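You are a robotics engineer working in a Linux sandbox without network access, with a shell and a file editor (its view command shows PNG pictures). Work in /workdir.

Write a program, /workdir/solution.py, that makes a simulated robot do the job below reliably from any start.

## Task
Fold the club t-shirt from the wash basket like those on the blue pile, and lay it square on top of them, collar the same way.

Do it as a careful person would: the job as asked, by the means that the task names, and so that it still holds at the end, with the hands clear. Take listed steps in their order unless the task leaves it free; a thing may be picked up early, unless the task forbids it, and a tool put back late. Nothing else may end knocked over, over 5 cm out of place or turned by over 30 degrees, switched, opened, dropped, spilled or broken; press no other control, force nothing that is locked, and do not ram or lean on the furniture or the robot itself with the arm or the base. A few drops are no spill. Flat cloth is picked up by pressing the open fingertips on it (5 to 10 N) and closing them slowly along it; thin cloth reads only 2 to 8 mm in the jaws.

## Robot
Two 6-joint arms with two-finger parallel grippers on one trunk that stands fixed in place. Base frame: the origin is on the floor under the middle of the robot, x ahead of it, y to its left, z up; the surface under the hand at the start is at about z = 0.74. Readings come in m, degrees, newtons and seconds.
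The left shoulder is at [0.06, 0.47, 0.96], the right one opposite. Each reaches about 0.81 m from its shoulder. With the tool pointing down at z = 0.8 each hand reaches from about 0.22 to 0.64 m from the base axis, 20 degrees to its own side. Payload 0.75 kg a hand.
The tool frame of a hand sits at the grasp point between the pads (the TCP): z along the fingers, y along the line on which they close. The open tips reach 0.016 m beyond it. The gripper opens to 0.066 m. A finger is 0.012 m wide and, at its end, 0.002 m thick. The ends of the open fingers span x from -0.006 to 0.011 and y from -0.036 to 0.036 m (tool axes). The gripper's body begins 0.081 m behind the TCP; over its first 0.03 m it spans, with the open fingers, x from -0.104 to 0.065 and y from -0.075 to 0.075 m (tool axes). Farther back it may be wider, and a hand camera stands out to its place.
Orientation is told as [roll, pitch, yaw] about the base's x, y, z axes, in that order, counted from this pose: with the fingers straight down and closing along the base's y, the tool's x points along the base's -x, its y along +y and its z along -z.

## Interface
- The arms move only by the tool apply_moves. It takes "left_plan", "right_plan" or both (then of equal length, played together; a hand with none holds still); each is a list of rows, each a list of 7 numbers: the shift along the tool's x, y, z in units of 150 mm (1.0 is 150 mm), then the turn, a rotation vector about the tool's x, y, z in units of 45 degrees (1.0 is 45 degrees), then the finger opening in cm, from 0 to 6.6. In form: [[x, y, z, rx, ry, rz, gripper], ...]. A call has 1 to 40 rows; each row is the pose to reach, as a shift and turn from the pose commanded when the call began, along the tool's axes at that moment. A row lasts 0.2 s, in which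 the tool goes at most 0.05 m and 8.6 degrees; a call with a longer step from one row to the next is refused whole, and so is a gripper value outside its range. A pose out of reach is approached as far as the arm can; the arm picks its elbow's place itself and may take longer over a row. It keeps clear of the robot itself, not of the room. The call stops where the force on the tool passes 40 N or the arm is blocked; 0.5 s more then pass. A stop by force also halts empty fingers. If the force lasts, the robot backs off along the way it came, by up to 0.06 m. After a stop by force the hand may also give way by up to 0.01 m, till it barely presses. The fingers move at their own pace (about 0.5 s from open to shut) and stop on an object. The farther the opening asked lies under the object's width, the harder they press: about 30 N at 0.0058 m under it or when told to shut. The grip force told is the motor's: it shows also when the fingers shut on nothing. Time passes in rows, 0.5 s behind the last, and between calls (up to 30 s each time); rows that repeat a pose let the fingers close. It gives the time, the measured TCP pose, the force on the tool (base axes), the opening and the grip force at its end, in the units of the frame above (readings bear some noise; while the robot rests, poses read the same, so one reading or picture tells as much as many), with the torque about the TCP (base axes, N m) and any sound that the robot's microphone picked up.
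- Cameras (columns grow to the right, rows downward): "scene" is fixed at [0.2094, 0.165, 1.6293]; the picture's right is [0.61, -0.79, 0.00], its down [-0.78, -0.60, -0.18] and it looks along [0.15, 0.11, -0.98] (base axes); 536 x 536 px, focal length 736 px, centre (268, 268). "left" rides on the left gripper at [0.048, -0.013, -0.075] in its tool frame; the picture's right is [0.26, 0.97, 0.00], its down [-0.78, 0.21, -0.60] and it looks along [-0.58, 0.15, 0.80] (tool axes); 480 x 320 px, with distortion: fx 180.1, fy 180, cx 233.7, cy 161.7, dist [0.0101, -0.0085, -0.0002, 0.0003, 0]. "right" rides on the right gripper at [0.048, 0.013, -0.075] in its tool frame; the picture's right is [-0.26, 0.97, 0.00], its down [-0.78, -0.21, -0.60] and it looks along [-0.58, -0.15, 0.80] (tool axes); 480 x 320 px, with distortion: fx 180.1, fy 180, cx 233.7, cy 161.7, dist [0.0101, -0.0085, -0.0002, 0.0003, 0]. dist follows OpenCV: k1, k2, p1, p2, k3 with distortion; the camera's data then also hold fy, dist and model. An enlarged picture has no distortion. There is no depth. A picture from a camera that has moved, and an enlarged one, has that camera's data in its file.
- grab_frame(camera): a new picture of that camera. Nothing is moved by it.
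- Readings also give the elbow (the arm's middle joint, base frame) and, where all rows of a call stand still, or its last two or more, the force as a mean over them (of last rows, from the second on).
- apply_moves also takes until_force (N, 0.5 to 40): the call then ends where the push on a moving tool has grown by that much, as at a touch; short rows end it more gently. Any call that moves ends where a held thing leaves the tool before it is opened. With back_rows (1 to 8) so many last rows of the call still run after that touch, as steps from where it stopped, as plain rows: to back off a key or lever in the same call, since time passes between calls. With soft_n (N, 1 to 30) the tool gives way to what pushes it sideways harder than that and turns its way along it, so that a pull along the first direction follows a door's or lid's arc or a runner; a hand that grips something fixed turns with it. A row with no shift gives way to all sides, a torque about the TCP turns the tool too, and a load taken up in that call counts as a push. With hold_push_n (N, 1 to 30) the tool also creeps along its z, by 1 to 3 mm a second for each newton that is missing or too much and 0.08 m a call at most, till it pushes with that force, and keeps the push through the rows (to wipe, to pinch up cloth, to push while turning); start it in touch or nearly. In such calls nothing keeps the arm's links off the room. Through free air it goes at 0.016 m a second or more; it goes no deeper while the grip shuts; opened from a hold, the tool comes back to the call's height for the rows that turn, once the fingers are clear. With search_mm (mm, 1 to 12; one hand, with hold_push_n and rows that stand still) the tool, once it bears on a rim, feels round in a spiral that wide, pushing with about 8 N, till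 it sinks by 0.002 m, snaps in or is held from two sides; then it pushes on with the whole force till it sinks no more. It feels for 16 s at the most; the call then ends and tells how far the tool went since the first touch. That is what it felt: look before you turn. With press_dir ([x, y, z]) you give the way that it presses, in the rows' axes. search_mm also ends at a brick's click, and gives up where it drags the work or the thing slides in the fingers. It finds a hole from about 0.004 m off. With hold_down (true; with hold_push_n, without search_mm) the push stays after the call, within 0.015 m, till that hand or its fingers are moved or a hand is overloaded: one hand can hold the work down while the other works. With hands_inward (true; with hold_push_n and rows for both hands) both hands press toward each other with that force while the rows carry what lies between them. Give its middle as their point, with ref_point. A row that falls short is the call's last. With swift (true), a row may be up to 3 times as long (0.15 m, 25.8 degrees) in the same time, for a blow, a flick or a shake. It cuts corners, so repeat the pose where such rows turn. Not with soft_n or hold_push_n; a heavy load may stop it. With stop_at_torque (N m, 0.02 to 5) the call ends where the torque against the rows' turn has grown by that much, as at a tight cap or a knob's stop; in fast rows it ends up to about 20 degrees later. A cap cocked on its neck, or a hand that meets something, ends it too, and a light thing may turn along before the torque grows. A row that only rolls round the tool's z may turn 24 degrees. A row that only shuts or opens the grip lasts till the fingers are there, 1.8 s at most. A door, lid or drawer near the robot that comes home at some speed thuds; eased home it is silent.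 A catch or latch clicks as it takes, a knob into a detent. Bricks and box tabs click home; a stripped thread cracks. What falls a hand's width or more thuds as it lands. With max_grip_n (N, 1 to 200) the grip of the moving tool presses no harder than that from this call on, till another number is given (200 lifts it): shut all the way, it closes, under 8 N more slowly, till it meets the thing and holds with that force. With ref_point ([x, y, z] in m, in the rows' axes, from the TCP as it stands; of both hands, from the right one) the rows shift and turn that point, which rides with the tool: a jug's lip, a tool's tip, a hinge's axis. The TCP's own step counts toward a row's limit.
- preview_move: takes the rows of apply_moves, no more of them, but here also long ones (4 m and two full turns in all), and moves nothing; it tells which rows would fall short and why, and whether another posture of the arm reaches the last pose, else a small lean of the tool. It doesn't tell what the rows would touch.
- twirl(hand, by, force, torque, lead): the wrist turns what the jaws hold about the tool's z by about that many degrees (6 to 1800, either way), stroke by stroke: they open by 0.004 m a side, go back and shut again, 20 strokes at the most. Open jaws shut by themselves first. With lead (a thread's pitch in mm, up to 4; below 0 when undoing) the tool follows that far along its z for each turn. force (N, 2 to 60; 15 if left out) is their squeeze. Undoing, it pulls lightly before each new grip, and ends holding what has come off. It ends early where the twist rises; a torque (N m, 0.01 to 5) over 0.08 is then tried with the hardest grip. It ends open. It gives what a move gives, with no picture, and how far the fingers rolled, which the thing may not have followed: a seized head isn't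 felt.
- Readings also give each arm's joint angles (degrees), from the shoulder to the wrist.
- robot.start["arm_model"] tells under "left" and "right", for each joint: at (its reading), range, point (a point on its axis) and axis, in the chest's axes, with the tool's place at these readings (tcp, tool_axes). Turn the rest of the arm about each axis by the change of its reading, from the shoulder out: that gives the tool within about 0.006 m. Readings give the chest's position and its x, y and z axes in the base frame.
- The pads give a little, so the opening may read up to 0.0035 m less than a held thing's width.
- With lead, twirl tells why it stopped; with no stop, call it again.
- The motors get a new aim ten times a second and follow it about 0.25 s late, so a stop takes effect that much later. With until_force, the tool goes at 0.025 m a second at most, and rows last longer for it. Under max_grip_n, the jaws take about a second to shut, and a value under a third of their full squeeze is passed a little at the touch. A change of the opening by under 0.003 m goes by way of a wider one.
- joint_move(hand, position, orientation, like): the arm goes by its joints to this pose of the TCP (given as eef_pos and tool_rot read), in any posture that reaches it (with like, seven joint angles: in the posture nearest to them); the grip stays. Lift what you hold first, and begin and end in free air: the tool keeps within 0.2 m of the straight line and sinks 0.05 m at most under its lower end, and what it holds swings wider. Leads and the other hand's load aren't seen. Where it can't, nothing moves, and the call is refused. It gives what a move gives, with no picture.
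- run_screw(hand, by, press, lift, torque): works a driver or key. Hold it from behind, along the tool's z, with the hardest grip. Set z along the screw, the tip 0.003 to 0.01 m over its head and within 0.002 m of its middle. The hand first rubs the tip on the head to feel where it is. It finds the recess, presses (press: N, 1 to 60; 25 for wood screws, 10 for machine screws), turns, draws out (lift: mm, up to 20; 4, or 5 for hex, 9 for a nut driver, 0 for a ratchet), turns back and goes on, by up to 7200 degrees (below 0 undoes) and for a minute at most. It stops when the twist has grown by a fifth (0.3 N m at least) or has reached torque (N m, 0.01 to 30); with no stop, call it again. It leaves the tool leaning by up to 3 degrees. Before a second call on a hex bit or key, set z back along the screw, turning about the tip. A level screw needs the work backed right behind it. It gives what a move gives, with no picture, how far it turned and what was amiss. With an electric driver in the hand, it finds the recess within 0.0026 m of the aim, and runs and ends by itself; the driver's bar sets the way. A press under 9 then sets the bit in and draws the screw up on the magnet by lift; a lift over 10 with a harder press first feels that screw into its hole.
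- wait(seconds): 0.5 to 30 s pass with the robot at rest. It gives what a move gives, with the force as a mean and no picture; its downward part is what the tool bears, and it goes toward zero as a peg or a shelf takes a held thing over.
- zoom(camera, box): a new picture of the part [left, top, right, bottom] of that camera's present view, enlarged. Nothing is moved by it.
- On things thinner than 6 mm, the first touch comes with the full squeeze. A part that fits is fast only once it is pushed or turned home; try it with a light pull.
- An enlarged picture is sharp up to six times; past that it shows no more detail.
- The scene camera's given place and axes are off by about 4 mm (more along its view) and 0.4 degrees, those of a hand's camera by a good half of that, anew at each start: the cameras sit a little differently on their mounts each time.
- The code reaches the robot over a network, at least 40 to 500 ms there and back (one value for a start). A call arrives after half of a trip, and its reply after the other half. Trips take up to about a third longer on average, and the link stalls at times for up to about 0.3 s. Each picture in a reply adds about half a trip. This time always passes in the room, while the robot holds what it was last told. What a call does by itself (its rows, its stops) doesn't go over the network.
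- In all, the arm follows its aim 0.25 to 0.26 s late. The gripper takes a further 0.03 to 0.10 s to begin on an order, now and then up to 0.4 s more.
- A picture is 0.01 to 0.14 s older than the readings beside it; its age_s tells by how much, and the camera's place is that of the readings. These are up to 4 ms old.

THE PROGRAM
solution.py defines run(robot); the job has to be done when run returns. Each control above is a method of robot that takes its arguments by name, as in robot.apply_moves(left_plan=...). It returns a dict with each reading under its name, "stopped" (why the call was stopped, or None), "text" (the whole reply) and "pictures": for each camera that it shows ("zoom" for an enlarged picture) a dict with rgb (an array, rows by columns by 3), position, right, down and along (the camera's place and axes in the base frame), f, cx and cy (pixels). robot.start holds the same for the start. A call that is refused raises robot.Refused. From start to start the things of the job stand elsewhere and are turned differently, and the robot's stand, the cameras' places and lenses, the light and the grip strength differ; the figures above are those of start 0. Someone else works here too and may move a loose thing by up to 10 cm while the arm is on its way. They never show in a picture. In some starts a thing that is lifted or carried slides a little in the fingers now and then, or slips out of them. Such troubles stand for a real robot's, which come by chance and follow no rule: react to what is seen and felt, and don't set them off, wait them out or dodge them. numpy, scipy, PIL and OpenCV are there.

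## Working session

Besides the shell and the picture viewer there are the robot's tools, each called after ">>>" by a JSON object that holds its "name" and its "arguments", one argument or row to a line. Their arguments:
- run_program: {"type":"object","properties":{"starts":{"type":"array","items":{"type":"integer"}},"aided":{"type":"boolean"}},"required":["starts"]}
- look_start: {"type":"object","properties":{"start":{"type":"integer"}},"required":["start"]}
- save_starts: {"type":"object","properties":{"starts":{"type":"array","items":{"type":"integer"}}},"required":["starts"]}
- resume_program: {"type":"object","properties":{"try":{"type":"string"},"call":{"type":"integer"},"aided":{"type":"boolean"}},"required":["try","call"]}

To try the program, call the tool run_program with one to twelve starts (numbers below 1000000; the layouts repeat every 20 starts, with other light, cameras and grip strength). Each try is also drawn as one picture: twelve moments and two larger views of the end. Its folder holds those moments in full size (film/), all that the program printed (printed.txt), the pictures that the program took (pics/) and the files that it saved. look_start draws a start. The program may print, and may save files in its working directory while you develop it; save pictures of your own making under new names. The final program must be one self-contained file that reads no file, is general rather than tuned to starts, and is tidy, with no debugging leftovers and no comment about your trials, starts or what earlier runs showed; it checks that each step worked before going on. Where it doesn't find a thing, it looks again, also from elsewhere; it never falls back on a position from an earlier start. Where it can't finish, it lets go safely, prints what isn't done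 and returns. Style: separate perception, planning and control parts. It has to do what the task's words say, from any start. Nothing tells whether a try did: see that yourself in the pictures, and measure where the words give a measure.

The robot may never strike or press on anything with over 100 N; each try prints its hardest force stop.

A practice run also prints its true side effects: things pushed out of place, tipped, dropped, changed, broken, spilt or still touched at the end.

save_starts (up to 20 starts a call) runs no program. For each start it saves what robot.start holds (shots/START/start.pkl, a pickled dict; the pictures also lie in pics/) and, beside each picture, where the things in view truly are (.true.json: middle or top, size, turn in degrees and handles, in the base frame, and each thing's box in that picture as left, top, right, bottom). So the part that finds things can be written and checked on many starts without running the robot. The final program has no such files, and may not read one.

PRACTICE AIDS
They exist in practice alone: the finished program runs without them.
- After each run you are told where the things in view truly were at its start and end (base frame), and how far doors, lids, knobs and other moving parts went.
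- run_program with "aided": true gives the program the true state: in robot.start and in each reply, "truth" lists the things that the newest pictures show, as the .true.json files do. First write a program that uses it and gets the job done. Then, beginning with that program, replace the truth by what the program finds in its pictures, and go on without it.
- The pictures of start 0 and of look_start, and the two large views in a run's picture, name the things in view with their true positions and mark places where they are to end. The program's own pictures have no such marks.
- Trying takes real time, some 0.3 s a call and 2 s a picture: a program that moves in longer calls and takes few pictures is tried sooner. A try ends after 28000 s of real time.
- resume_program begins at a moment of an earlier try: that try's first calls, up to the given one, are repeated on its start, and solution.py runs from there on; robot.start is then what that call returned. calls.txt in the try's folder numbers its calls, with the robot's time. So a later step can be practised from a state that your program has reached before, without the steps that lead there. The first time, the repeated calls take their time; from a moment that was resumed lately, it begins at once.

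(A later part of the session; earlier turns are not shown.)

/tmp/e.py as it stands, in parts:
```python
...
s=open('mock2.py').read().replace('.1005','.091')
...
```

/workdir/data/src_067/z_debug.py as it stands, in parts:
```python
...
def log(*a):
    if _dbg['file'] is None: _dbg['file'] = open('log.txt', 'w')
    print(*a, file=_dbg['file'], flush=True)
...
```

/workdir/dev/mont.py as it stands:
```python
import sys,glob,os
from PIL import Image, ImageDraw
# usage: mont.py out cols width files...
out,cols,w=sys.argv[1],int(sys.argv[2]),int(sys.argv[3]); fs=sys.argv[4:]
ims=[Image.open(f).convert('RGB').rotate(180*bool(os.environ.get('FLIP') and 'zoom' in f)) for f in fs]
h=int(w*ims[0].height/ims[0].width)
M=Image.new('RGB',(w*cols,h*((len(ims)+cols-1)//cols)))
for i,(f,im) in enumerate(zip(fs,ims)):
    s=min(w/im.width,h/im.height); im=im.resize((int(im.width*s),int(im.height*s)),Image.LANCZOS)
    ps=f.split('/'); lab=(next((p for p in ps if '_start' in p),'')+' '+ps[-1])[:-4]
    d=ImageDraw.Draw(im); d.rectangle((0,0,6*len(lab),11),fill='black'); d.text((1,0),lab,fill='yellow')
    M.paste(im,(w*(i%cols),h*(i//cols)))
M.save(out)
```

```bash
cd /workdir && for s in 304 309 311; do echo == $s; grep -B9 -A6 "robot's body" runs/067_start$s/log.txt | cut -c1-170 | head -24; done; echo; grep -B8 "robot's body" runs/065_start269/log.txt | cut -c1-170
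```

```text
== 304
  99.6 r [ 0.319 -0.297  0.758] e[-4 -5 -1] F[-2 -3 11] tilt 0 gap 35.5 q[ 33  21 130   0  30 -57] t7
  99.6 l [0.309 0.079 0.762] e[-2  9 -4] F[-4  7  9] tilt 0 gap 40.7 q[ 57  39  92   0  50 -32] t7
  100.6 r [ 0.319 -0.297  0.759] e[-4 -5 -2] F[-2 -2  9] tilt 0 gap 35.9 q[ 33  21 130   0  30 -57] t6
  106.5 r [ 0.319 -0.297  0.759] e[-3 -3 -2] F[-1 -1  4] tilt 0 gap 4.1 q[ 33  21 130   0  30 -56] t44
  106.5 l [0.309 0.079 0.762] e[ 1  6 -5] F[-1  2  2] tilt 0 gap 4.4 q[ 57  39  92   0  50 -32] t44
  110.5 l [0.55 0.11 1.12] e[ -2  -2 -15] F[-4  3 -2] tilt 33 gap 4.1 q[ 35  37  31   5  81 -36] t29
  110.5 r [ 0.662 -0.272  1.12 ] e[  0  -1 -15] F[-2  0 -1] tilt 39 gap 3.7 q[ 16  38  31   7  74 -85] t29
  114.4 l [0.24 0.06 0.77] e[ 4  2 -1] F[1 0 2] tilt 15 gap 4.1 q[ 65  30 109   5  26 -15] t35
  114.4 r [ 0.343 -0.324  0.77 ] e[ 1 -1  0] F[1 0 1] tilt 15 gap 3.7 q[  18   20  129   28   33 -111] t35
TEXT ["left hand out of reach, approached as far as the arm can: row 15 (row 15: the arm would meet the robot's body; short by 0.003 m and 0.0 degrees)", "left joints all
  116.6 l [0.236 0.091 0.889] e[ -4   0 -10] F[ 0 -1  0] tilt 15 gap 50.0 q[ 64  12 112   4  43 -14] t13
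  116.6 r [ 0.352 -0.354  0.89 ] e[ -8   0 -10] F[ 0  0 -1] tilt 15 gap 50.3 q[  13    3  125   18   56 -103] t13
STEP spread at 116.6
ANCHOR left 117.7 None [ -2.   5. -10.] 1.5195267083381296
ANCHOR right 118.8 None [-5. -2. -8.] 1.3623522955664333
  122.3 l [0.25 0.6  1.07] e[ 1  0 -4] F[0 1 1] tilt 0 gap 35.9 q[-34 -24 112   0  92  -5] t2
--
  451.7 l [0.41  0.023 0.761] e[ 3  7 -1] F[-3  4  6] tilt 0 gap 41.4 q[ 51  58  52   0  70 -30] t6
  457.6 r [ 0.449 -0.293  0.754] e[ 1 -3  2] F[ 0 -1  6] tilt 0 gap 2.6 q[ 24  35 101   0  44 -74] t41
  457.6 l [0.41  0.023 0.761] e[ 4  5 -1] F[-1  2  5] tilt 0 gap 3.3 q[ 51  58  52   0  70 -30] t41
  461.2 l [0.55 0.09 1.12] e[ -1  -1 -14] F[-3  1 -2] tilt 35 gap 3.3 q[ 36  39  28   5  80 -33] t18
  461.2 r [ 0.659 -0.242  1.19 ] e[ -1   4 -13] F[-4 -2 -3] tilt 52 gap 2.6 q[ 20  34  30   5  66 -82] t18
  465.6 l [0.24 0.09 0.77] e[3 2 0] F[0 0 2] tilt 15 gap 3.0 q[ 60  27 114  17  27 -46] t21
  465.6 r [ 0.221 -0.266  0.77 ] e[5 0 1] F[0 0 0] tilt 14 gap 2.2 q[ 44  11 147  39  15 -80] t21
== 309
  259.3 l [0.466 0.047 0.762] e[-5  1  0] F[-4  3  8] tilt 4 gap 41.2 q[ 45  61  46   3  71 -54] t8
  261.5 r [ 0.427 -0.235  0.757] e[ 2 -4  2] F[-1 -1  6] tilt 0 gap 3.2 q[ 32  36  99   0  46 -50] t19
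  261.5 l [0.466 0.047 0.762] e[-2  0 -1] F[-2  1  5] tilt 4 gap 4.0 q[ 45  61  46   4  70 -54] t19
  265.1 l [0.55 0.09 1.12] e[-1 -1 -8] F[-1  0 -1] tilt 35 gap 3.8 q[ 36  39  27   4  80 -32] t30
  265.1 r [ 0.651 -0.203  1.19 ] e[ 2  5 -8] F[-4 -2 -1] tilt 54 gap 3.1 q[ 23  37  25   5  66 -78] t30
  269.5 l [0.24 0.09 0.77] e[2 1 1] F[ 1 -1  1] tilt 15 gap 3.6 q[ 61  27 114  18  27 -47] t32
  269.5 r [ 0.223 -0.228  0.77 ] e[ 7 -1  2] F[0 0 2] tilt 15 gap 3.0 q[ 49  13 142  35  15 -72] t32
  271.0 l [0.242 0.12  0.89 ] e[   0  -27 -122] F[0 1 0] tilt 15 gap 50.2 q[ 61  27 115  17  27 -47] t10
  271.0 r [ 0.222 -0.258  0.89 ] e[  12   28 -118] F[1 0 1] tilt 15 gap 49.9 q[ 48  14 142  35  15 -70] t10
TEXT ["left joints allow a turn about the tool's z of: [130.0, -220.0]", "right joints allow a turn about the tool's z of: [0.0, -10.0]", 'stops so far: 1', "stopped in r
SETBACK stopped in row 3 (right hand): the arm was blocked (hand on the robot's body); the commanded pose is now the measured one
  271.9 r [ 0.234 -0.23   0.782] e[-1 -1 -3] F[ 2  1 -2] tilt 15 gap 49.8 q[ 48  12 142  31  16 -66] t4
  273.5 r [ 0.234 -0.23   0.902] e[-5 -4 -8] F[ 0  0 -1] tilt 15 gap 50.1 q[ 48 -10 136  13  43 -46] t8
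  274.4 l [0.241 0.093 0.778] e[-2  3 -7] F[ 0  0 -2] tilt 15 gap 50.2 q[ 61  27 115  17  28 -46] t5
  276.1 l [0.241 0.093 0.898] e[-1  4 -9] F[ 0  1 -1] tilt 15 gap 50.2 q[ 60  12 110  10  48 -38] t7
STEP spread at 276.1
ANCHOR left 276.9 None [ -3.   5. -10.] 1.6265572268371784
== 311
  96.2 r [ 0.413 -0.31   0.761] e[-6 -1  0] F[-2 -2  8] tilt 0 gap 35.6 q[ 25  29 112   0  40 -78] t8
  96.2 l [0.318 0.092 0.761] e[-6  5 -4] F[-2  2  3] tilt 0 gap 40.9 q[ 56  38  94   0  49 -21] t8
  97.2 l [0.318 0.092 0.758] e[-5  3 -1] F[-2  2  8] tilt 0 gap 40.9 q[ 56  38  94   0  49 -21] t6
  99.7 r [ 0.413 -0.31   0.761] e[-3  0  0] F[-1  0  6] tilt 0 gap 6.8 q[ 25  29 112   0  40 -79] t19
  99.7 l [0.318 0.092 0.758] e[-1  3 -1] F[-2  2  6] tilt 0 gap 6.1 q[ 56  39  94   0  49 -22] t19
  103.4 l [0.55 0.11 1.12] e[ -4  -3 -14] F[-4  2 -3] tilt 33 gap 5.8 q[ 35  37  30   5  82 -37] t33
  103.4 r [ 0.658 -0.304  1.12 ] e[  1   0 -12] F[1 0 1] tilt 36 gap 6.5 q[ 13  39  29   7  79 -86] t33
  107.2 l [0.24 0.06 0.77] e[ 6  2 -2] F[1 0 1] tilt 15 gap 5.8 q[ 64  30 109   6  26 -16] t30
  107.2 r [ 0.351 -0.353  0.77 ] e[ 2  1 -1] F[1 0 2] tilt 15 gap 6.1 q[  13   20  129   27   34 -115] t30
TEXT ["left hand out of reach, approached as far as the arm can: row 15 (row 15: the arm would meet the robot's body; short by 0.005 m and 0.0 degrees)", "left joints all
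  109.2 l [0.239 0.091 0.888] e[-6  1 -5] F[ 1 -2  0] tilt 15 gap 50.0 q[ 64  12 112   4  43 -14] t13
  109.2 r [ 0.36  -0.381  0.889] e[ -9  -2 -10] F[ 0 -1 -1] tilt 15 gap 50.4 q[   7    3  125   18   57 -109] t13
STEP spread at 109.2
ANCHOR left 110.2 None [ -2.   5. -11.] 1.5195267083386095
ANCHOR right 111.3 None [-5. -1. -8.] 1.4629281824289666
  114.7 l [0.25 0.6  1.07] e[ 5 -4 -4] F[0 1 1] tilt 0 gap 36.0 q[-33 -24 112   0  92  -4] t2
--
  126.7 l [0.256 0.062 0.759] e[-6  6 -5] F[-2  3  3] tilt 22 gap 41.0 q[62 51 72  5 80 12] t6
  127.7 l [0.256 0.062 0.756] e[-6  6 -2] F[-5  5  7] tilt 22 gap 41.0 q[62 51 72  5 80 12] t5
  128.7 r [ 0.452 -0.158  0.76 ] e[-4 -2 -2] F[-4 -2 10] tilt 0 gap 36.4 q[ 39  45  80   0  56 -92] t6
  130.5 r [ 0.452 -0.158  0.76 ] e[-2  0 -2] F[-2 -1  8] tilt 0 gap 2.9 q[ 39  45  80   0  56 -93] t16
  130.5 l [0.256 0.062 0.756] e[-1  8 -2] F[-3  7  9] tilt 22 gap 4.5 q[62 51 72  5 80 12] t16
  134.7 l [0.55 0.09 1.12] e[ -3  -3 -12] F[-3  1 -2] tilt 35 gap 4.3 q[ 37  39  28   5  80 -33] t40
  134.7 r [ 0.653 -0.216  1.19 ] e[  0   5 -16] F[-4 -2 -3] tilt 53 gap 2.3 q[ 22  36  29   5  65 -79] t40

  429.2 l [0.526 0.009 0.763] e[2 3 1] F[-1  0  7] tilt 32 gap 8.4 q[ 40  60  55  26  40 -48] t14
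  429.2 r [ 0.524 -0.121  0.764] e[5 0 7] F[-1 -2 11] tilt 28 gap 8.0 q[ 31  47  78  30  34 -59] t14
  431.1 l [0.411 0.028 0.893] e[ -3   3 -18] F[ 2 -3 -2] tilt 32 gap 7.6 q[ 48  30  88  19  36 -35] t17
  431.1 r [ 0.415 -0.118  0.889] e[ -1   1 -13] F[ 2  2 -1] tilt 28 gap 7.6 q[ 39  23 100  24  38 -48] t17
  433.6 l [0.216 0.024 0.817] e[ 0  5 -3] F[0 0 1] tilt 28 gap 7.6 q[ 71  23 114  -4  15   6] t20
  433.6 r [ 0.221 -0.122  0.816] e[ 0 -3 -2] F[0 0 1] tilt 23 gap 7.6 q[ 64  13 130  10  15 -17] t20
  434.8 l [0.204 0.034 0.937] e[  23   -1 -124] F[0 1 2] tilt 27 gap 39.6 q[ 70  23 114  -5  15   6] t9
  434.8 r [ 0.209 -0.132  0.936] e[  19    4 -122] F[ 0 -1  3] tilt 23 gap 39.2 q[ 63  13 130  10  14 -16] t9
TEXT ["left hand out of reach, approached as far as the arm can: row 2 (row 2: the arm would meet the robot's body; short by 0.004 m and 0.0 degrees)", "left joints allow
SETBACK stopped in row 2 (left hand): the arm was blocked (hand on the robot's body); the commanded pose is now the measured one
```

```bash
cd /workdir && for s in 305 302; do echo == $s; awk '/STEP return_pile/{f=1} /STEP tidy_up/{f=0} f' runs/067_start$s/log.txt | grep -v "^register\|^follow\|^TRUE" | cut -c1-140 | head -75; done
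```

```text
== 305
STEP return_pile at 356.8
PILE seen [ 0.374 -0.061] -0.0 [0.372, -0.055, 0.771] -6 [0.371, -0.073, 0.75] -5
  363.6 l [0.374 0.084 0.93 ] e[-9  1 -7] F[-2  1  0] tilt 14 gap 66.0 q[ 48  24  84  10  63 -46] t2
  364.6 l [0.374 0.084 0.86 ] e[-5 -2 -2] F[ 0 -1  0] tilt 14 gap 66.0 q[ 48  29  89  12  53 -49] t1
  365.7 l [0.374 0.084 0.804] e[-5 -1 -4] F[ 0 -1  1] tilt 14 gap 66.0 q[ 48  35  92  13  45 -51] t1
  366.5 l [0.374 0.084 0.787] e[-4 -1 -4] F[ 0 -1  0] tilt 14 gap 66.0 q[ 48  37  92  14  43 -52] t0
  367.3 l [0.374 0.084 0.771] e[-5  0 -3] F[0 0 0] tilt 14 gap 66.0 q[ 47  38  92  14  41 -53] t1
  368.1 l [0.374 0.084 0.764] e[-5  0 -4] F[-2  2  5] tilt 14 gap 66.0 q[ 47  39  92  15  40 -53] t1
  368.8 l [0.374 0.084 0.777] e[ -8   3 -17] F[ 0 -2  0] tilt 14 gap 66.0 q[ 47  39  92  15  41 -53] t0
  369.8 l [0.374 0.042 0.777] e[-5  5 -9] F[-1  2  1] tilt 14 gap 66.0 q[ 50  43  83  13  45 -48] t2
  370.8 l [0.363 0.005 0.775] e[-4  7 -8] F[-2  3  1] tilt 14 gap 66.0 q[ 54  46  77   9  46 -33] t9
  371.9 l [ 0.368 -0.031  0.775] e[ -1   8 -10] F[-3  4  2] tilt 14 gap 66.0 q[ 56  52  64   8  53 -30] t9
  372.8 l [ 0.383 -0.067  0.777] e[ -3   8 -12] F[-2  4  1] tilt 16 gap 66.0 q[ 56  62  46  10  60 -37] t9
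  373.9 l [ 0.383 -0.042  0.779] e[ -9  -1 -18] F[ 1 -3  1] tilt 14 gap 65.8 q[ 56  58  53  10  58 -38] t6
  375.3 l [ 0.383 -0.042  0.919] e[ -7   3 -28] F[1 0 0] tilt 14 gap 66.0 q[ 56  51  43   8  78 -36] t1
  378.1 l [0.25 0.6  1.07] e[ 3  3 -6] F[2 2 1] tilt 0 gap 36.0 q[-35 -23 112   0  92  -6] t2
PILE seen [ 0.386 -0.172] 5.4 [0.372, -0.055, 0.771] -6 [0.371, -0.073, 0.75] -5
NOTE push err [ 2 -3] 5.2
  381.8 r [ 0.373 -0.028  0.93 ] e[  2  -2 -11] F[-2 -4  0] tilt 13 gap 66.0 q[ 57  56  27  -8 108 141] t2
  382.8 r [ 0.373 -0.028  0.86 ] e[ -3  -2 -18] F[ 1  3 -1] tilt 14 gap 66.0 q[ 58  57  40  -8  96 142] t1
  384.0 r [ 0.373 -0.028  0.82 ] e[-3 -2 -5] F[0 1 1] tilt 14 gap 66.0 q[ 58  58  44  -8  90 143] t1
  384.7 r [ 0.373 -0.028  0.803] e[-3 -1 -5] F[0 0 2] tilt 14 gap 66.0 q[ 58  59  45  -8  88 143] t1
  385.5 r [ 0.373 -0.028  0.787] e[-2 -1 -6] F[1 1 0] tilt 14 gap 66.0 q[ 58  61  45  -8  86 144] t1
  386.3 r [ 0.373 -0.028  0.78 ] e[-2 -1 -6] F[0 0 1] tilt 14 gap 66.0 q[ 58  61  45  -8  86 144] t0
  387.1 r [ 0.373 -0.028  0.775] e[-3 -1 -7] F[0 1 1] tilt 14 gap 66.0 q[ 58  62  46  -8  85 144] t0
  387.8 r [ 0.373 -0.028  0.772] e[-3 -2 -9] F[-1 -1  1] tilt 14 gap 66.0 q[ 58  62  46  -8  85 144] t0
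  388.6 r [ 0.373 -0.028  0.781] e[ -5  -5 -18] F[3 3 0] tilt 14 gap 66.0 q[ 58  62  46  -8  85 144] t0
  389.6 r [ 0.377 -0.07   0.781] e[ -8  -3 -20] F[ 2  3 -1] tilt 14 gap 66.0 q[ 56  54  62  -9  76 143] t5
  390.6 r [ 0.389 -0.114  0.79 ] e[ -6  -2 -15] F[3 4 0] tilt 14 gap 66.0 q[ 51  48  72  -9  73 144] t9
  391.5 r [ 0.389 -0.16   0.785] e[-8  4 -8] F[2 4 4] tilt 14 gap 66.0 q[ 48  42  84 -10  66 143] t9
SETBACK the fingers rode up on the pile
  392.3 r [ 0.389 -0.16   0.795] e[ -8  -1 -14] F[2 3 0] tilt 14 gap 66.0 q[ 48  41  84 -10  67 143] t6
  393.9 r [ 0.389 -0.16   0.915] e[ -6  -3 -18] F[ 0  0 -1] tilt 14 gap 66.0 q[ 48  31  78 -10  84 140] t8
STEP return_pile at 393.9
  396.0 r [ 0.109 -0.275  1.459] e[-5  5 -2] F[ 0  0 -2] tilt 61 gap 66.0 q[ 86 -18  30  -9 108 144] t2
PILE seen [ 0.39  -0.273] 4.5 [0.372, -0.055, 0.771] -6 [0.371, -0.073, 0.75] -5
  399.5 r [ 0.379 -0.128  0.93 ] e[-5 -3 -8] F[ 1 -1  1] tilt 14 gap 66.0 q[ 51  31  72  -9  87 138] t2
  400.5 r [ 0.379 -0.128  0.86 ] e[-3 -4 -5] F[1 0 0] tilt 14 gap 66.0 q[ 51  36  78 -10  77 139] t1
  401.7 r [ 0.379 -0.128  0.807] e[-2 -2 -5] F[1 0 1] tilt 14 gap 66.0 q[ 51  41  80 -10  70 141] t1
  402.4 r [ 0.379 -0.128  0.79 ] e[-2 -2 -5] F[0 0 0] tilt 14 gap 66.0 q[ 51  43  80 -10  68 141] t1
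  403.2 r [ 0.379 -0.128  0.774] e[-2 -3 -5] F[0 0 1] tilt 14 gap 66.0 q[ 51  44  80 -10  66 141] t1
  404.0 r [ 0.379 -0.128  0.767] e[-3 -4 -7] F[0 0 1] tilt 14 gap 66.0 q[ 51  45  80 -10  66 141] t1
  404.8 r [ 0.379 -0.128  0.762] e[-4 -5 -6] F[-2 -2  3] tilt 14 gap 66.0 q[ 51  46  80 -10  65 142] t1
  405.5 r [ 0.379 -0.128  0.759] e[-4 -5 -3] F[-3 -3  7] tilt 14 gap 66.0 q[ 51  46  80 -10  65 142] t1
  406.3 r [ 0.379 -0.128  0.773] e[ -5  -6 -16] F[ 2  1 -1] tilt 14 gap 66.0 q[ 51  46  80 -10  66 142] t1
  407.3 r [ 0.382 -0.17   0.773] e[ -6  -3 -16] F[ 2  2 -2] tilt 14 gap 66.0 q[ 48  42  89 -11  61 140] t6
  408.3 r [ 0.394 -0.207  0.78 ] e[ -5   0 -12] F[1 1 0] tilt 14 gap 66.0 q[ 43  39  92 -11  61 141] t11
  409.2 r [ 0.393 -0.244  0.776] e[-4  4 -7] F[1 2 0] tilt 14 gap 66.0 q[ 40  35  99 -13  57 139] t11
  410.2 r [ 0.392 -0.281  0.771] e[-2 12 -2] F[0 5 7] tilt 14 gap 66.0 q[ 37  32 105 -14  53 137] t11
  411.2 r [ 0.391 -0.318  0.771] e[-1 11 -1] F[1 6 9] tilt 14 gap 66.0 q[ 32  29 110 -15  49 134] t11
  412.1 r [ 0.39  -0.355  0.771] e[ 0 11 -1] F[1 5 8] tilt 14 gap 66.0 q[ 28  27 115 -17  46 131] t11
  413.1 r [ 0.386 -0.392  0.77 ] e[ 2  9 -1] F[1 4 6] tilt 14 gap 66.0 q[ 22  25 120 -19  42 126] t12
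  414.1 r [ 0.386 -0.367  0.769] e[-2 -6 -2] F[-2 -1  0] tilt 14 gap 66.0 q[ 24  26 119 -19  44 128] t4
  415.5 r [ 0.386 -0.367  0.909] e[ -3  -4 -11] F[ 0  0 -2] tilt 14 gap 66.0 q[ 25   9 112 -14  67 121] t1
  417.4 r [ 0.315 -0.426  1.466] e[ 4 -2 -6] F[-1  0 -2] tilt 65 gap 66.0 q[  8 -14  34   1  97 162] t2
PILE seen [ 0.403 -0.509] 4.6 [0.372, -0.055, 0.771] -6 [0.371, -0.073, 0.75] -5
NOTE push err [ 16 -14] 4.4
  421.1 r [ 0.391 -0.364  0.93 ] e[-3  1 -5] F[1 1 1] tilt 14 gap 66.0 q[ 25   7 110 -13  70 119] t2
  422.1 r [ 0.391 -0.364  0.86 ] e[-2  2 -2] F[0 1 0] tilt 14 gap 66.0 q[ 25  14 115 -15  59 122] t1
  423.2 r [ 0.391 -0.364  0.804] e[-3  1 -2] F[0 0 1] tilt 14 gap 66.0 q[ 25  21 117 -17  49 125] t1
  424.0 r [ 0.391 -0.364  0.787] e[-3  1 -3] F[0 0 1] tilt 14 gap 66.0 q[ 25  23 118 -17  46 126] t1
  424.8 r [ 0.391 -0.364  0.771] e[-3  0 -1] F[0 0 1] tilt 14 gap 66.0 q[ 25  26 118 -18  44 127] t1
  425.6 r [ 0.391 -0.364  0.764] e[-3 -1 -2] F[0 0 2] tilt 14 gap 66.0 q[ 25  27 118 -19  43 127] t1
  426.3 r [ 0.391 -0.364  0.759] e[-2 -1 -1] F[0 0 0] tilt 14 gap 66.0 q[ 25  28 118 -19  42 128] t1
  427.1 r [ 0.391 -0.364  0.756] e[-3 -1  0] F[-2  0  6] tilt 14 gap 65.8 q[ 25  28 118 -19  42 128] t1
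  427.9 r [ 0.391 -0.364  0.771] e[ -6  -3 -11] F[ 1  0 -2] tilt 14 gap 66.0 q[ 25  27 118 -19  44 128] t1
  428.8 r [ 0.394 -0.406  0.771] e[ -5   2 -10] F[ 1  1 -2] tilt 14 gap 66.0 q[ 19  26 120 -20  41 123] t7
  429.8 r [ 0.411 -0.447  0.774] e[-6  2 -7] F[ 0 -1  1] tilt 14 gap 66.0 q[ 12  26 118 -19  43 123] t11
  430.8 r [ 0.41  -0.489  0.771] e[ 1  8 -3] F[-1  4  5] tilt 14 gap 66.0 q[  6  26 118 -20  42 120] t11
  431.8 r [ 0.405 -0.53   0.771] e[ 4  8 -3] F[3 4 8] tilt 14 gap 66.0 q[ -1  25 119 -22  39 115] t12
  432.7 r [ 0.401 -0.572  0.773] e[ 1  5 -4] F[0 3 6] tilt 14 gap 66.0 q[ -8  25 120 -23  38 109] t12
  433.7 r [ 0.387 -0.613  0.772] e[ 1  5 -6] F[ 1  0 -1] tilt 14 gap 66.0 q[-15  24 122 -25  34  98] t13
  434.7 r [ 0.387 -0.588  0.77 ] e[-4  1 -8] F[ 0 -1  0] tilt 14 gap 66.0 q[-12  24 124 -25  34 102] t4
  436.0 r [ 0.387 -0.588  0.91 ] e[ -7   4 -13] F[ 0  0 -1] tilt 14 gap 66.0 q[-11   5 118 -16  58  90] t1
  438.0 r [ 0.309 -0.542  1.466] e[ 2 -8 -3] F[-1  0 -2] tilt 65 gap 66.0 q[-21 -12  30   4  98 161] t2
== 302
STEP return_pile at 367.4
PILE seen [ 0.355 -0.073] 3.6 [0.351, -0.065, 0.771] 4 [0.358, -0.075, 0.75] 2
  374.3 l [0.346 0.071 0.93 ] e[-6  5 -9] F[-2  2  0] tilt 14 gap 66.0 q[ 52  22  88   9  61 -38] t2
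  375.3 l [0.346 0.071 0.86 ] e[-3  1 -4] F[1 0 0] tilt 14 gap 66.0 q[ 51  27  92  10  50 -41] t1
  376.5 l [0.346 0.071 0.806] e[-3  1 -4] F[1 0 1] tilt 14 gap 66.0 q[ 51  33  95  12  42 -43] t1
  377.3 l [0.346 0.071 0.789] e[-3  1 -4] F[0 0 1] tilt 14 gap 66.0 q[ 51  35  95  12  40 -44] t0
  378.1 l [0.346 0.071 0.773] e[-3  1 -4] F[ 0 -1  1] tilt 14 gap 66.0 q[ 51  37  95  13  38 -44] t1
  378.9 l [0.346 0.071 0.766] e[-3  2 -4] F[0 0 1] tilt 14 gap 66.0 q[ 51  38  95  13  37 -45] t1
  379.7 l [0.346 0.071 0.761] e[-3  2 -5] F[ 0 -1  1] tilt 14 gap 66.0 q[ 51  38  95  13  36 -45] t1
  380.4 l [0.346 0.071 0.758] e[-3  2 -2] F[0 3 7] tilt 14 gap 66.0 q[ 51  38  95  13  36 -45] t1
  381.2 l [0.346 0.071 0.774] e[ -6   5 -17] F[0 0 0] tilt 14 gap 66.0 q[ 51  38  95  13  38 -45] t1
  382.2 l [0.348 0.029 0.774] e[-2  9 -9] F[-2  4  1] tilt 14 gap 66.0 q[ 54  42  86  11  43 -40] t4
  383.3 l [ 0.337 -0.005  0.773] e[-1  9 -9] F[-2  3  1] tilt 14 gap 66.0 q[ 58  45  80   7  43 -24] t12
  384.3 l [ 0.342 -0.037  0.773] e[  0  11 -11] F[-2  4  1] tilt 14 gap 66.0 q[ 59  50  69   5  49 -20] t12
  385.5 l [ 0.363 -0.067  0.775] e[ -4   6 -13] F[-3  4  1] tilt 14 gap 66.0 q[ 59  60  50   7  59 -29] t13
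  386.5 l [ 0.361 -0.042  0.777] e[ -8   3 -21] F[ 2 -4 -1] tilt 14 gap 66.0 q[ 58  55  60   8  54 -31] t7
  387.9 l [ 0.361 -0.042  0.917] e[ -7   4 -29] F[-1  0  0] tilt 14 gap 66.0 q[ 58  46  52   7  73 -29] t2
  390.7 l [0.25 0.6  1.07] e[ 4 -1 -3] F[0 1 0] tilt 0 gap 36.0 q[-34 -23 112   0  92  -4] t2
PILE seen [ 0.366 -0.169] 6.6 [0.351, -0.065, 0.771] 4 [0.358, -0.075, 0.75] 2
NOTE push err [-6  0] 1.6
  394.3 r [ 0.349 -0.026  0.93 ] e[ 5 -6 -6] F[ 0 -2 -1] tilt 14 gap 66.0 q[ 59  50  37  -8 104 142] t2
  395.2 r [ 0.349 -0.026  0.86 ] e[ 5 -5 -3] F[1 0 1] tilt 14 gap 66.0 q[ 59  52  47  -8  93 144] t1
  396.4 r [ 0.349 -0.026  0.805] e[ 2 -3 -4] F[1 0 1] tilt 14 gap 66.0 q[ 60  56  51  -8  85 145] t1
  397.3 r [ 0.349 -0.026  0.788] e[ 2 -3 -4] F[0 0 1] tilt 14 gap 66.0 q[ 60  57  52  -9  83 145] t1
  398.1 r [ 0.349 -0.026  0.772] e[ 2 -3 -3] F[0 1 1] tilt 14 gap 66.0 q[ 60  59  52  -9  82 145] t1
  398.9 r [ 0.349 -0.026  0.765] e[ 2 -3 -3] F[0 1 1] tilt 14 gap 66.0 q[ 60  59  52  -9  81 145] t1
  399.7 r [ 0.349 -0.026  0.76 ] e[ 2 -3 -3] F[1 0 0] tilt 14 gap 66.0 q[ 60  60  52  -9  81 145] t1
  400.5 r [ 0.349 -0.026  0.757] e[ 2 -3 -2] F[ 0 -1  4] tilt 14 gap 65.8 q[ 60  60  52  -9  80 146] t1
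  401.3 r [ 0.349 -0.026  0.775] e[  0  -7 -19] F[ 2  4 -2] tilt 14 gap 66.0 q[ 60  60  52  -9  82 146] t1
  402.5 r [ 0.354 -0.067  0.775] e[ -5  -2 -16] F[ 1  5 -2] tilt 14 gap 66.0 q[ 58  52  67  -9  74 144] t5
  403.5 r [ 0.348 -0.108  0.78 ] e[ -5   0 -13] F[1 4 1] tilt 14 gap 66.0 q[ 56  44  82 -11  66 138] t13
  404.4 r [ 0.357 -0.147  0.777] e[-6  6 -6] F[1 5 4] tilt 14 gap 66.0 q[ 53  40  89 -12  61 136] t14
  405.4 r [ 0.367 -0.185  0.77 ] e[-7 15  2] F[-2  6 10] tilt 14 gap 66.0 q[ 50  36  96 -13  56 133] t14
SETBACK the fingers rode up on the pile
  406.2 r [ 0.367 -0.185  0.78 ] e[-4  5 -7] F[1 4 3] tilt 14 gap 66.0 q[ 49  36  96 -14  57 133] t9
  407.8 r [ 0.367 -0.185  0.9  ] e[ -5  -3 -15] F[ 0  0 -2] tilt 14 gap 66.0 q[ 49  24  92 -12  75 128] t16
STEP return_pile at 407.8
  410.0 r [ 0.109 -0.275  1.459] e[ 0  5 -2] F[-1  0 -2] tilt 61 gap 66.0 q[ 82 -18  30  -6 107 143] t4
PILE seen [ 0.398 -0.286] 20.1 [0.351, -0.065, 0.771] 4 [0.358, -0.075, 0.75] 2
  413.6 r [ 0.349 -0.15   0.93 ] e[ 1 -2 -1] F[0 0 0] tilt 14 gap 66.0 q[ 53  22  85 -11  80 126] t2
  414.6 r [ 0.349 -0.15   0.86 ] e[ 3 -5 -1] F[ 1 -1  1] tilt 14 gap 66.0 q[ 52  28  91 -12  70 128] t1
  415.8 r [ 0.349 -0.15   0.803] e[ 2 -2 -1] F[0 0 0] tilt 14 gap 66.0 q[ 53  34  93 -13  62 130] t1
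  416.6 r [ 0.349 -0.15   0.786] e[ 2 -2 -1] F[1 0 1] tilt 14 gap 66.0 q[ 53  36  94 -14  60 131] t1
  417.4 r [ 0.349 -0.15   0.77 ] e[ 2 -3 -1] F[1 0 1] tilt 14 gap 66.0 q[ 53  38  94 -14  57 131] t1
  418.1 r [ 0.349 -0.15   0.763] e[ 2 -3 -2] F[0 0 1] tilt 14 gap 66.0 q[ 53  39  94 -14  56 132] t1
  418.9 r [ 0.349 -0.15   0.758] e[ 1 -3 -1] F[0 0 3] tilt 14 gap 65.8 q[ 53  39  94 -14  56 132] t1
  419.7 r [ 0.349 -0.15   0.755] e[ 1 -3  2] F[-2 -2  7] tilt 14 gap 65.5 q[ 53  39  94 -14  56 132] t1
  420.5 r [ 0.349 -0.15   0.773] e[ -1  -6 -14] F[ 1  2 -1] tilt 14 gap 66.0 q[ 53  39  94 -14  57 132] t1
  421.5 r [ 0.363 -0.19   0.773] e[ -5  -1 -11] F[ 1  2 -2] tilt 14 gap 66.0 q[ 49  36  99 -15  54 129] t6
  422.5 r [ 0.387 -0.224  0.775] e[ -4  -1 -11] F[ 1  2 -1] tilt 14 gap 66.0 q[ 43  35 100 -15  54 130] t13
  423.5 r [ 0.395 -0.263  0.775] e[-4  0 -9] F[0 3 0] tilt 14 gap 66.0 q[ 39  32 105 -16  51 127] t13
  424.5 r [ 0.404 -0.301  0.773] e[-4  1 -7] F[1 1 0] tilt 14 gap 66.0 q[ 33  31 109 -18  48 123] t14
  425.5 r [ 0.413 -0.34   0.771] e[-4  2 -8] F[ 1  2 -2] tilt 14 gap 66.0 q[ 28  30 112 -20  45 119] t13
  426.6 r [ 0.435 -0.377  0.772] e[-6  3 -3] F[-3  0  2] tilt 14 gap 66.0 q[ 21  30 110 -18  47 120] t12
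  427.6 r [ 0.433 -0.352  0.767] e[-4 -5 -3] F[-2 -1  1] tilt 14 gap 66.0 q[ 24  32 108 -18  48 123] t8
  429.0 r [ 0.433 -0.352  0.907] e[ -4  -5 -14] F[ 0  0 -2] tilt 14 gap 66.0 q[ 24  17 102 -14  69 116] t3
  431.0 r [ 0.313 -0.417  1.466] e[ 5  1 -4] F[-1  1 -3] tilt 65 gap 66.0 q[ 11 -13  32   1  97 162] t2
PILE seen [ 0.449 -0.477] 12.2 [0.351, -0.065, 0.771] 4 [0.358, -0.075, 0.75] 2
NOTE push err [7 1] 8.3
  435.0 r [ 0.419 -0.336  0.93 ] e[ 1 -1 -1] F[1 0 0] tilt 14 gap 66.0 q[ 27  12 101 -14  73 116] t2
  436.0 r [ 0.419 -0.336  0.86 ] e[ 1 -1  1] F[2 0 0] tilt 14 gap 66.0 q[ 27  18 106 -15  61 118] t1
  437.2 r [ 0.419 -0.336  0.801] e[ 1 -1  1] F[0 0 1] tilt 14 gap 66.0 q[ 27  26 109 -17  52 122] t1
  438.0 r [ 0.419 -0.336  0.784] e[ 1 -2  0] F[1 0 1] tilt 14 gap 66.0 q[ 27  28 109 -17  50 123] t1
  438.8 r [ 0.419 -0.336  0.768] e[ 1 -1  1] F[0 0 1] tilt 14 gap 66.0 q[ 27  30 109 -18  47 124] t1
  439.6 r [ 0.419 -0.336  0.761] e[ 0 -2 -1] F[1 1 1] tilt 14 gap 66.0 q[ 27  31 109 -18  46 124] t1
  440.4 r [ 0.419 -0.336  0.756] e[ 1 -2  2] F[-2  0  5] tilt 14 gap 65.6 q[ 27  32 109 -19  46 124] t1
  441.1 r [ 0.419 -0.336  0.772] e[ -3  -3 -10] F[ 1  0 -1] tilt 14 gap 66.0 q[ 27  31 109 -18  48 124] t1
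  442.1 r [ 0.427 -0.377  0.772] e[-4  2 -9] F[ 3  2 -2] tilt 14 gap 66.0 q[ 22  30 111 -19  45 119] t3
  443.1 r [ 0.449 -0.415  0.774] e[-5  3 -3] F[-2  0  2] tilt 14 gap 66.0 q[ 15  30 108 -18  48 120] t11
  444.1 r [ 0.464 -0.456  0.768] e[-2 17  4] F[-5  6 14] tilt 14 gap 66.0 q[ 11  32 104 -17  50 122] t10
  445.1 r [ 0.46  -0.496  0.77 ] e[ 6 16  3] F[ 0  7 13] tilt 14 gap 66.0 q[  5  32 105 -18  48 118] t10
SETBACK the fingers rode up on the pile
  445.9 r [ 0.46  -0.496  0.78 ] e[ 2  6 -6] F[2 3 3] tilt 14 gap 66.0 q[  4  31 105 -18  49 117] t7
  447.5 r [ 0.46  -0.496  0.9  ] e[ -5   1 -14] F[ 1  0 -2] tilt 14 gap 66.0 q[  3  18 101 -15  67 111] t10
STEP return_pile at 447.5
```

```bash
cd /workdir && cat > dev/pz.py <<'E'
"""heights over the felt floor and loads in pushes: pz.py 066 067"""
import sys,re,glob,numpy as np
R=re.compile(r'^  ([\d.]+) ([lr]) \[([^\]]*)\] e\[([^\]]*)\] F\[([^\]]*)\] tilt (\d+)')
want=sys.argv[1]
for f in sorted(sum((glob.glob(f'/workdir/runs/{r}_*/log.txt') for r in sys.argv[2:]),[])):
    step=None; seq=[]; out=[]
    def flush(tag=''):
        global seq
        if len(seq)>6:
            # descent rows share xy
            k=[i for i in range(1,len(seq)) if np.allclose(seq[i][1][:2],seq[i-1][1][:2],atol=1e-3) and seq[i][1][2]>seq[i-1][1][2] and seq[i-1][1][2]<.8]
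            if k:
                k=k[0]; fl=seq[k-1][1][2]+seq[k-1][2][2]/1000
                rows=[s for s in seq[k:] if s[1][2]<.83]
                print(f.split('/')[-2][-3:],seq[k][0],'y%.2f'%seq[k][1][1],'floor %.3f F%d |'%(fl,seq[k-1][3][2]),' '.join('%+d(%d)%s'%(round(1000*(s[1][2]-fl)+s[2][2]),s[2][2],'*%d'%s[3][2] if s[3][2]>3 else '') for s in rows),tag)
        seq=[]
    for l in open(f):
        if l.startswith('STEP'): flush(); step=l.split()[1]
        if step!=want: continue
        m=R.match(l)
        if m: seq.append((m[2],*[np.array(m[i].split(),float) for i in (3,4,5)]))
        elif l.startswith('PILE seen'): flush()
        elif l.startswith('SETBACK'): flush('SETBACK')
E
python3 dev/pz.py return_pile 066 067; python3 dev/pz.py fetch_pile 067
```

```text
281 l y0.08 floor 0.759 F7 | +2(-15) +10(-7) +6(-8) +5(-10) +5(-12) +0(-19) 
281 r y-0.03 floor 0.759 F5 | +0(-17) +0(-17) +9(-14) +8(-13) +8(-11) +8(-10) +7(-10) +7(-9) +10(-5) 
281 r y-0.27 floor 0.760 F8 | +2(-12) +4(-10) +8(-9) +6(-9) +7(-8) +7(-7) +8(-6) +7(-6) 
287 l y0.09 floor 0.758 F8 | +1(-16) +9(-8) +6(-9) +5(-11) +6(-12) +7(-13) -1(-21) 
287 r y-0.04 floor 0.760 F8 | +1(-17) +2(-16) +10(-14) +8(-13) +8(-13) +9(-11) +7(-11) +8(-10) +13(-5) 
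287 r y-0.28 floor 0.760 F8 | +3(-12) +5(-10) +9(-8) +7(-8) +6(-8) +6(-8) +7(-8) +9(-6) +9(-4) 
287 r y-0.52 floor 0.761 F14 | +4(-10) +5(-9) +10(-5) +6(-5) +7(-5) +5(-7) +6(-8) +6(-8) +0(-15) 
292 l y0.12 floor 0.752 F0 | +4(-17) +13(-8) +11(-9) +10(-11) +11(-12) +10(-14) +5(-21) 
292 r y-0.03 floor 0.757 F6 | +1(-17) +1(-17) +8(-16) +9(-14) +7(-14) +8(-12) +8(-11) +9(-9) +10(-6) 
292 r y-0.28 floor 0.758 F5 | +2(-13) +4(-11) +8(-10) +7(-10) +7(-10) +7(-10) +6(-10) +8(-9) +6(-10) 
292 r y-0.54 floor 0.758 F11 | +5(-10) +7(-8) +10(-5) +7(-5) +6(-6) +7(-6) +6(-7) +7(-7) -1(-16) 
298 l y0.11 floor 0.753 F4 | +4(-17) +14(-7) +10(-8) +10(-9) +9(-11) +9(-13) +4(-20) 
298 r y-0.05 floor 0.757 F5 | +1(-17) +3(-15) +8(-14) +7(-14) +13(-9) +8(-9) +6(-10) +9(-9) +11(-5) 
298 r y-0.29 floor 0.759 F6 | +2(-12) +3(-11) +7(-10) +7(-9) +7(-9) +7(-8) +7(-7) +6(-8) +5(-9) 
298 r y-0.53 floor 0.759 F6 | +3(-11) +5(-9) +10(-6) +9(-3)*5 +9(-3)*6 +9(-4)*4 +9(-4)*4 +9(-4)*5 -2(-15) 
302 l y0.07 floor 0.756 F7 | +1(-17) +9(-9) +8(-9) +6(-11) +6(-13) +0(-21) 
302 r y-0.03 floor 0.755 F4 | +1(-19) +4(-16) +12(-13) +16(-6)*4 +17(2)*10 SETBACK
302 r y-0.15 floor 0.757 F7 | +2(-14) +5(-11) +7(-11) +9(-9) +9(-7) +6(-8) +12(-3) +7(-3) 
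302 r y-0.34 floor 0.758 F5 | +4(-10) +5(-9) +13(-3) +14(4)*14 +15(3)*13 SETBACK
302 r y-0.45 floor 0.757 F8 | +5(-11) +6(-10) +9(-9) +9(-7) +10(-4) +9(-2) +7(-3) +5(-5) +6(-6) +2(-11) 
305 l y0.08 floor 0.760 F5 | +0(-17) +8(-9) +7(-8) +5(-10) +5(-12) +1(-18) 
305 r y-0.03 floor 0.763 F1 | +0(-18) -2(-20) +12(-15) +14(-8)*4 SETBACK
305 r y-0.13 floor 0.756 F7 | +1(-16) +1(-16) +12(-12) +13(-7) +13(-2)*7 +14(-1)*9 +14(-1)*8 +13(-1)*6 +11(-2) 
305 r y-0.36 floor 0.756 F6 | +4(-11) +5(-10) +11(-7) +12(-3)*5 +12(-3)*8 +13(-4)*6 +10(-6) +6(-8) 
308 l y0.09 floor 0.758 F6 | +1(-16) +9(-8) +7(-8) +6(-10) +6(-11) +6(-12) +0(-19) 
308 r y-0.03 floor 0.759 F4 | +1(-16) +0(-17) +8(-16) +7(-16) +8(-14) +10(-11) +8(-10) +5(-12) +12(-6) 
308 r y-0.26 floor 0.758 F11 | +4(-10) +6(-8) +7(-7) +5(-8) +4(-10) +7(-9) +6(-10) +8(-8) +8(-7) 
309 l y0.10 floor 0.758 F10 | +0(-16) +8(-8) +5(-9) +4(-11) +6(-11) +6(-12) -1(-19) 
309 r y-0.04 floor 0.759 F5 | +1(-17) +1(-17) +9(-15) +12(-10) +13(-5) +13(1)*7 +13(3)*4 +12(8)*8 +11(7)*14 +8(-1) 
309 r y-0.30 floor 0.758 F12 | +5(-9) +7(-7) +12(-2) +12(3)*8 +12(3)*10 +3(-7) +4(-10) 
309 r y-0.44 floor 0.758 F10 | +6(-8) +7(-7) +12(-1) +9(2)*7 +9(0)*5 +4(-6) +7(-6) 
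311 l y0.11 floor 0.758 F11 | +0(-16) +7(-9) +6(-9) +6(-9) +4(-12) +5(-14) -1(-21) 
311 r y-0.01 floor 0.759 F3 | +1(-17) +1(-17) +8(-16) +7(-16) +8(-15) +10(-12) +8(-11) +10(-8) +13(-2) 
311 r y-0.23 floor 0.758 F7 | +2(-13) +4(-11) +7(-11) +8(-10) +10(-7) +8(-7) +7(-7) +8(-7) +7(-7) 
311 r y-0.45 floor 0.758 F10 | +4(-9) +6(-7) +7(-7) +8(-6) +9(-4) +7(-4) +6(-5) +6(-6) +1(-11) 
314 l y0.11 floor 0.756 F7 | +2(-15) +9(-8) +6(-10) +8(-10) +7(-11) +6(-13) +1(-20) 
314 r y-0.01 floor 0.757 F4 | +0(-18) +1(-17) +7(-18) +9(-17) +10(-14) +9(-13) +9(-11) +10(-9) +12(-5) 
314 r y-0.22 floor 0.758 F4 | +1(-14) +5(-10) +7(-10) +7(-10) +8(-9) +8(-8) +7(-8) +8(-7) +9(-5) 
314 r y-0.43 floor 0.758 F10 | +5(-8) +5(-8) +6(-9) +6(-9) +11(-5) +7(-5) +7(-5) +6(-6) +3(-10) 
315 l y0.10 floor 0.752 F1 | +6(-16) +12(-10) +14(-8) +10(-10) +11(-11) +11(-12) +5(-19) 
315 r y-0.02 floor 0.762 F1 | +1(-17) -2(-20) +9(-18) +12(-14) +14(-7)*4 +15(-2)*6 SETBACK
315 r y-0.17 floor 0.757 F4 | +1(-15) +3(-13) +7(-13) +8(-12) +7(-12) +8(-11) +7(-11) +6(-12) +9(-10) +10(-7) 
315 r y-0.46 floor 0.757 F10 | +3(-12) +5(-10) +11(-7) +7(-7) +7(-7) +8(-7) +7(-7) +6(-8) +6(-9) +1(-16) 
316 l y0.09 floor 0.762 F4 | +0(-17) +10(-7) +6(-8) +6(-9) +6(-10) +7(-10) +1(-16) 
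316 r y-0.02 floor 0.758 F3 | +1(-17) +2(-16) +9(-14) +11(-11) +8(-11) +8(-10) +10(-8) +8(-7) +13(-2) 
316 r y-0.27 floor 0.759 F4 | +5(-10) +7(-8) +7(-7) +7(-6) +7(-6) +7(-5) +7(-5) +7(-5) +8(-4) 
317 l y0.10 floor 0.759 F8 | +0(-16) +6(-10) +4(-12) +6(-12) +7(-11) +5(-13) +0(-19) 
317 r y-0.02 floor 0.757 F6 | +1(-17) +0(-18) +8(-17) +9(-15) +8(-15) +9(-13) +9(-12) +9(-11) +13(-6) 
317 r y-0.25 floor 0.758 F9 | +3(-13) +4(-12) +6(-14) +11(-11) +9(-10) +8(-10) +8(-9) +10(-7) +9(-6) 
319 l y0.11 floor 0.758 F8 | +0(-16) +8(-8) +6(-9) +6(-10) +5(-12) +6(-13) -1(-21) 
319 r y-0.02 floor 0.761 F8 | +1(-17) +0(-18) +8(-18) +11(-14) +13(-9) +13(-4)*8 +13(-3)*5 +15(1)*6 SETBACK
319 r y-0.26 floor 0.760 F10 | +0(-15) +4(-11) +5(-13) +9(-11) +9(-9) +5(-11) +9(-9) +6(-10) +6(-10) 
302 r y-1.03 floor 0.757 F3 | -1(-24) +0(-23) +11(-19) +9(-16) +8(-14) +8(-12) +7(-11) +8(-9) +12(-3) 
302 r y-0.74 floor 0.757 F6 | +4(-11) +8(-7) +9(-5) +8(-3) +7(-3) +8(-1) +8(0) +7(0)*5 +7(-3) 
302 r y-0.47 floor 0.758 F12 | +7(-5) +8(-4) +8(-2) +8(-1)*5 +9(-1) +6(-2)*7 +9(-3) +7(-3) -1(-10) 
305 r y-0.85 floor 0.755 F4 | +1(-17) +4(-14) +10(-12) +11(-9) +10(-7) +9(-6)*5 +8(-6) +10(-4) 
305 r y-0.62 floor 0.756 F6 | +5(-9) +7(-7) +8(-6) +9(-4) +10(-2)*5 +9(-3) +10(0)*9 +8(-5) 
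305 r y-0.41 floor 0.756 F16 | +6(-7) +10(-3) +9(-1)*9 +12(-3) +11(1)*14 +12(-4) +8(-3)*11 +2(-15) 
308 r y-0.78 floor 0.756 F9 | +2(-14) +4(-12) +8(-11) +10(-9) +9(-7) +8(-6) +8(-5) +8(-5) 
308 r y-0.58 floor 0.755 F8 | +7(-8) +8(-7) +10(-5) +11(-2) +9(-1)*4 +10(-1) +9(0)*10 +8(-7) 
308 r y-0.39 floor 0.755 F11 | +6(-8) +11(-3) +10(-1)*12 +13(-3) +11(0)*12 +12(-4) +11(-1)*10 +2(-13) 
309 r y-0.86 floor 0.754 F2 | +2(-17) +7(-12) +12(-9) +12(-6) +10(-5) +11(-3) +10(-2)*6 +11(-3) +11(-1) 
309 r y-0.63 floor 0.756 F4 | +6(-8) +8(-6) +9(-4) +9(-2)*4 +8(-1) +9(1)*8 +9(-1) +9(1)*8 +5(-5) 
309 r y-0.41 floor 0.757 F15 | +8(-5) +12(-1) +9(1)*10 +10(-2) +9(0) +8(0)*14 +11(-5) +9(-3)*7 +1(-13) 
311 r y-0.97 floor 0.758 F1 | +0(-18) +0(-18) +5(-19) +8(-17) +8(-15) +9(-12) +9(-10) +8(-8) +10(-4) 
311 r y-0.69 floor 0.756 F6 | +3(-11) +4(-10) +9(-8) +10(-5) +10(-5) +9(-3)*5 +10(-4) +9(-2)*7 +8(-7) 
311 r y-0.42 floor 0.756 F11 | +6(-7) +10(-3) +9(-1)*14 +13(-4) +10(-1)*10 +11(-4)*4 +10(-4)*6 +10(-4)*5 +2(-13) 
314 r y-0.97 floor 0.757 F4 | -1(-19) +0(-18) +7(-18) +9(-16) +9(-13) +9(-11) +8(-9) +8(-8) +8(-6) 
314 r y-0.68 floor 0.755 F11 | +4(-11) +7(-8) +9(-7) +9(-6) +10(-4) +10(-2)*7 +10(-4) +10(-2)*4 +8(-5) 
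314 r y-0.42 floor 0.755 F14 | +8(-6) +11(-3) +10(-1)*10 +11(-4) +10(-2)*6 +10(-4) +10(-2)*12 +10(-8) +2(-14) 
315 r y-1.02 floor 0.762 F0 | -2(-22) +2(-18) +4(-16) +3(-14) +2(-15) +2(-14) +2(-13) +2(-12) +3(-10) +4(-7) 
315 r y-0.74 floor 0.755 F6 | +3(-13) +6(-10) +9(-9) +10(-7) +11(-4)*4 +10(-2)*4 +11(-2)*6 +11(-3)*4 +10(-4)*4 +8(-6) 
315 r y-0.46 floor 0.756 F5 | +5(-8) +7(-6) +9(-4) +8(-3)*6 +8(-5)*4 +8(-4)*8 +9(-6) +9(-4)*5 +0(-14) 
316 r y-0.78 floor 0.756 F4 | +3(-14) +7(-10) +9(-8) +10(-6) +9(-5) +8(-5) +8(-4) +10(-1) 
316 r y-0.58 floor 0.756 F10 | +7(-7) +10(-4) +8(-3) +9(-1)*6 +9(-3) +10(0) +8(1)*6 +6(-4) 
316 r y-0.38 floor 0.756 F14 | +7(-6) +13(0) +7(0)*10 +11(-2) +9(0)*6 +9(-2) +7(-2) +1(-8) 
317 r y-0.78 floor 0.755 F4 | +0(-17) +4(-13) +9(-12) +11(-9) +9(-8) +9(-7) +9(-6) +10(-4) 
317 r y-0.58 floor 0.757 F11 | +3(-11) +6(-8) +9(-6) +8(-5) +9(-3) +7(-3)*4 +7(-3) +4(-6) 
317 r y-0.38 floor 0.757 F11 | +5(-8) +9(-4) +8(-4) +7(-4)*4 +6(-5) +7(-5)*4 +7(-5)*4 +0(-13) 
319 r y-0.80 floor 0.756 F5 | +0(-17) +2(-15) +8(-14) +10(-11) +10(-8) +9(-6) +8(-5)*4 +8(-4) 
319 r y-0.59 floor 0.756 F8 | +4(-11) +7(-8) +8(-7) +9(-5) +7(-5)*5 +8(-7) +9(-6) +6(-7) 
319 r y-0.38 floor 0.757 F16 | +5(-9) +11(-3) +8(-2)*8 +10(-4) +8(-3)*7 +10(-5)*4 +9(-6)*4 +3(-13) 
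```

```bash
cd /workdir && python3 dev/mont.py /tmp/m.png 5 380 runs/067_start308/*packet.png runs/067_start309/*packet.png runs/067_start304/*strip.png runs/067_start304/*packet.png runs/067_start311/*packet.png runs/067_start316/*packet.png
```

```text
(no output)
```

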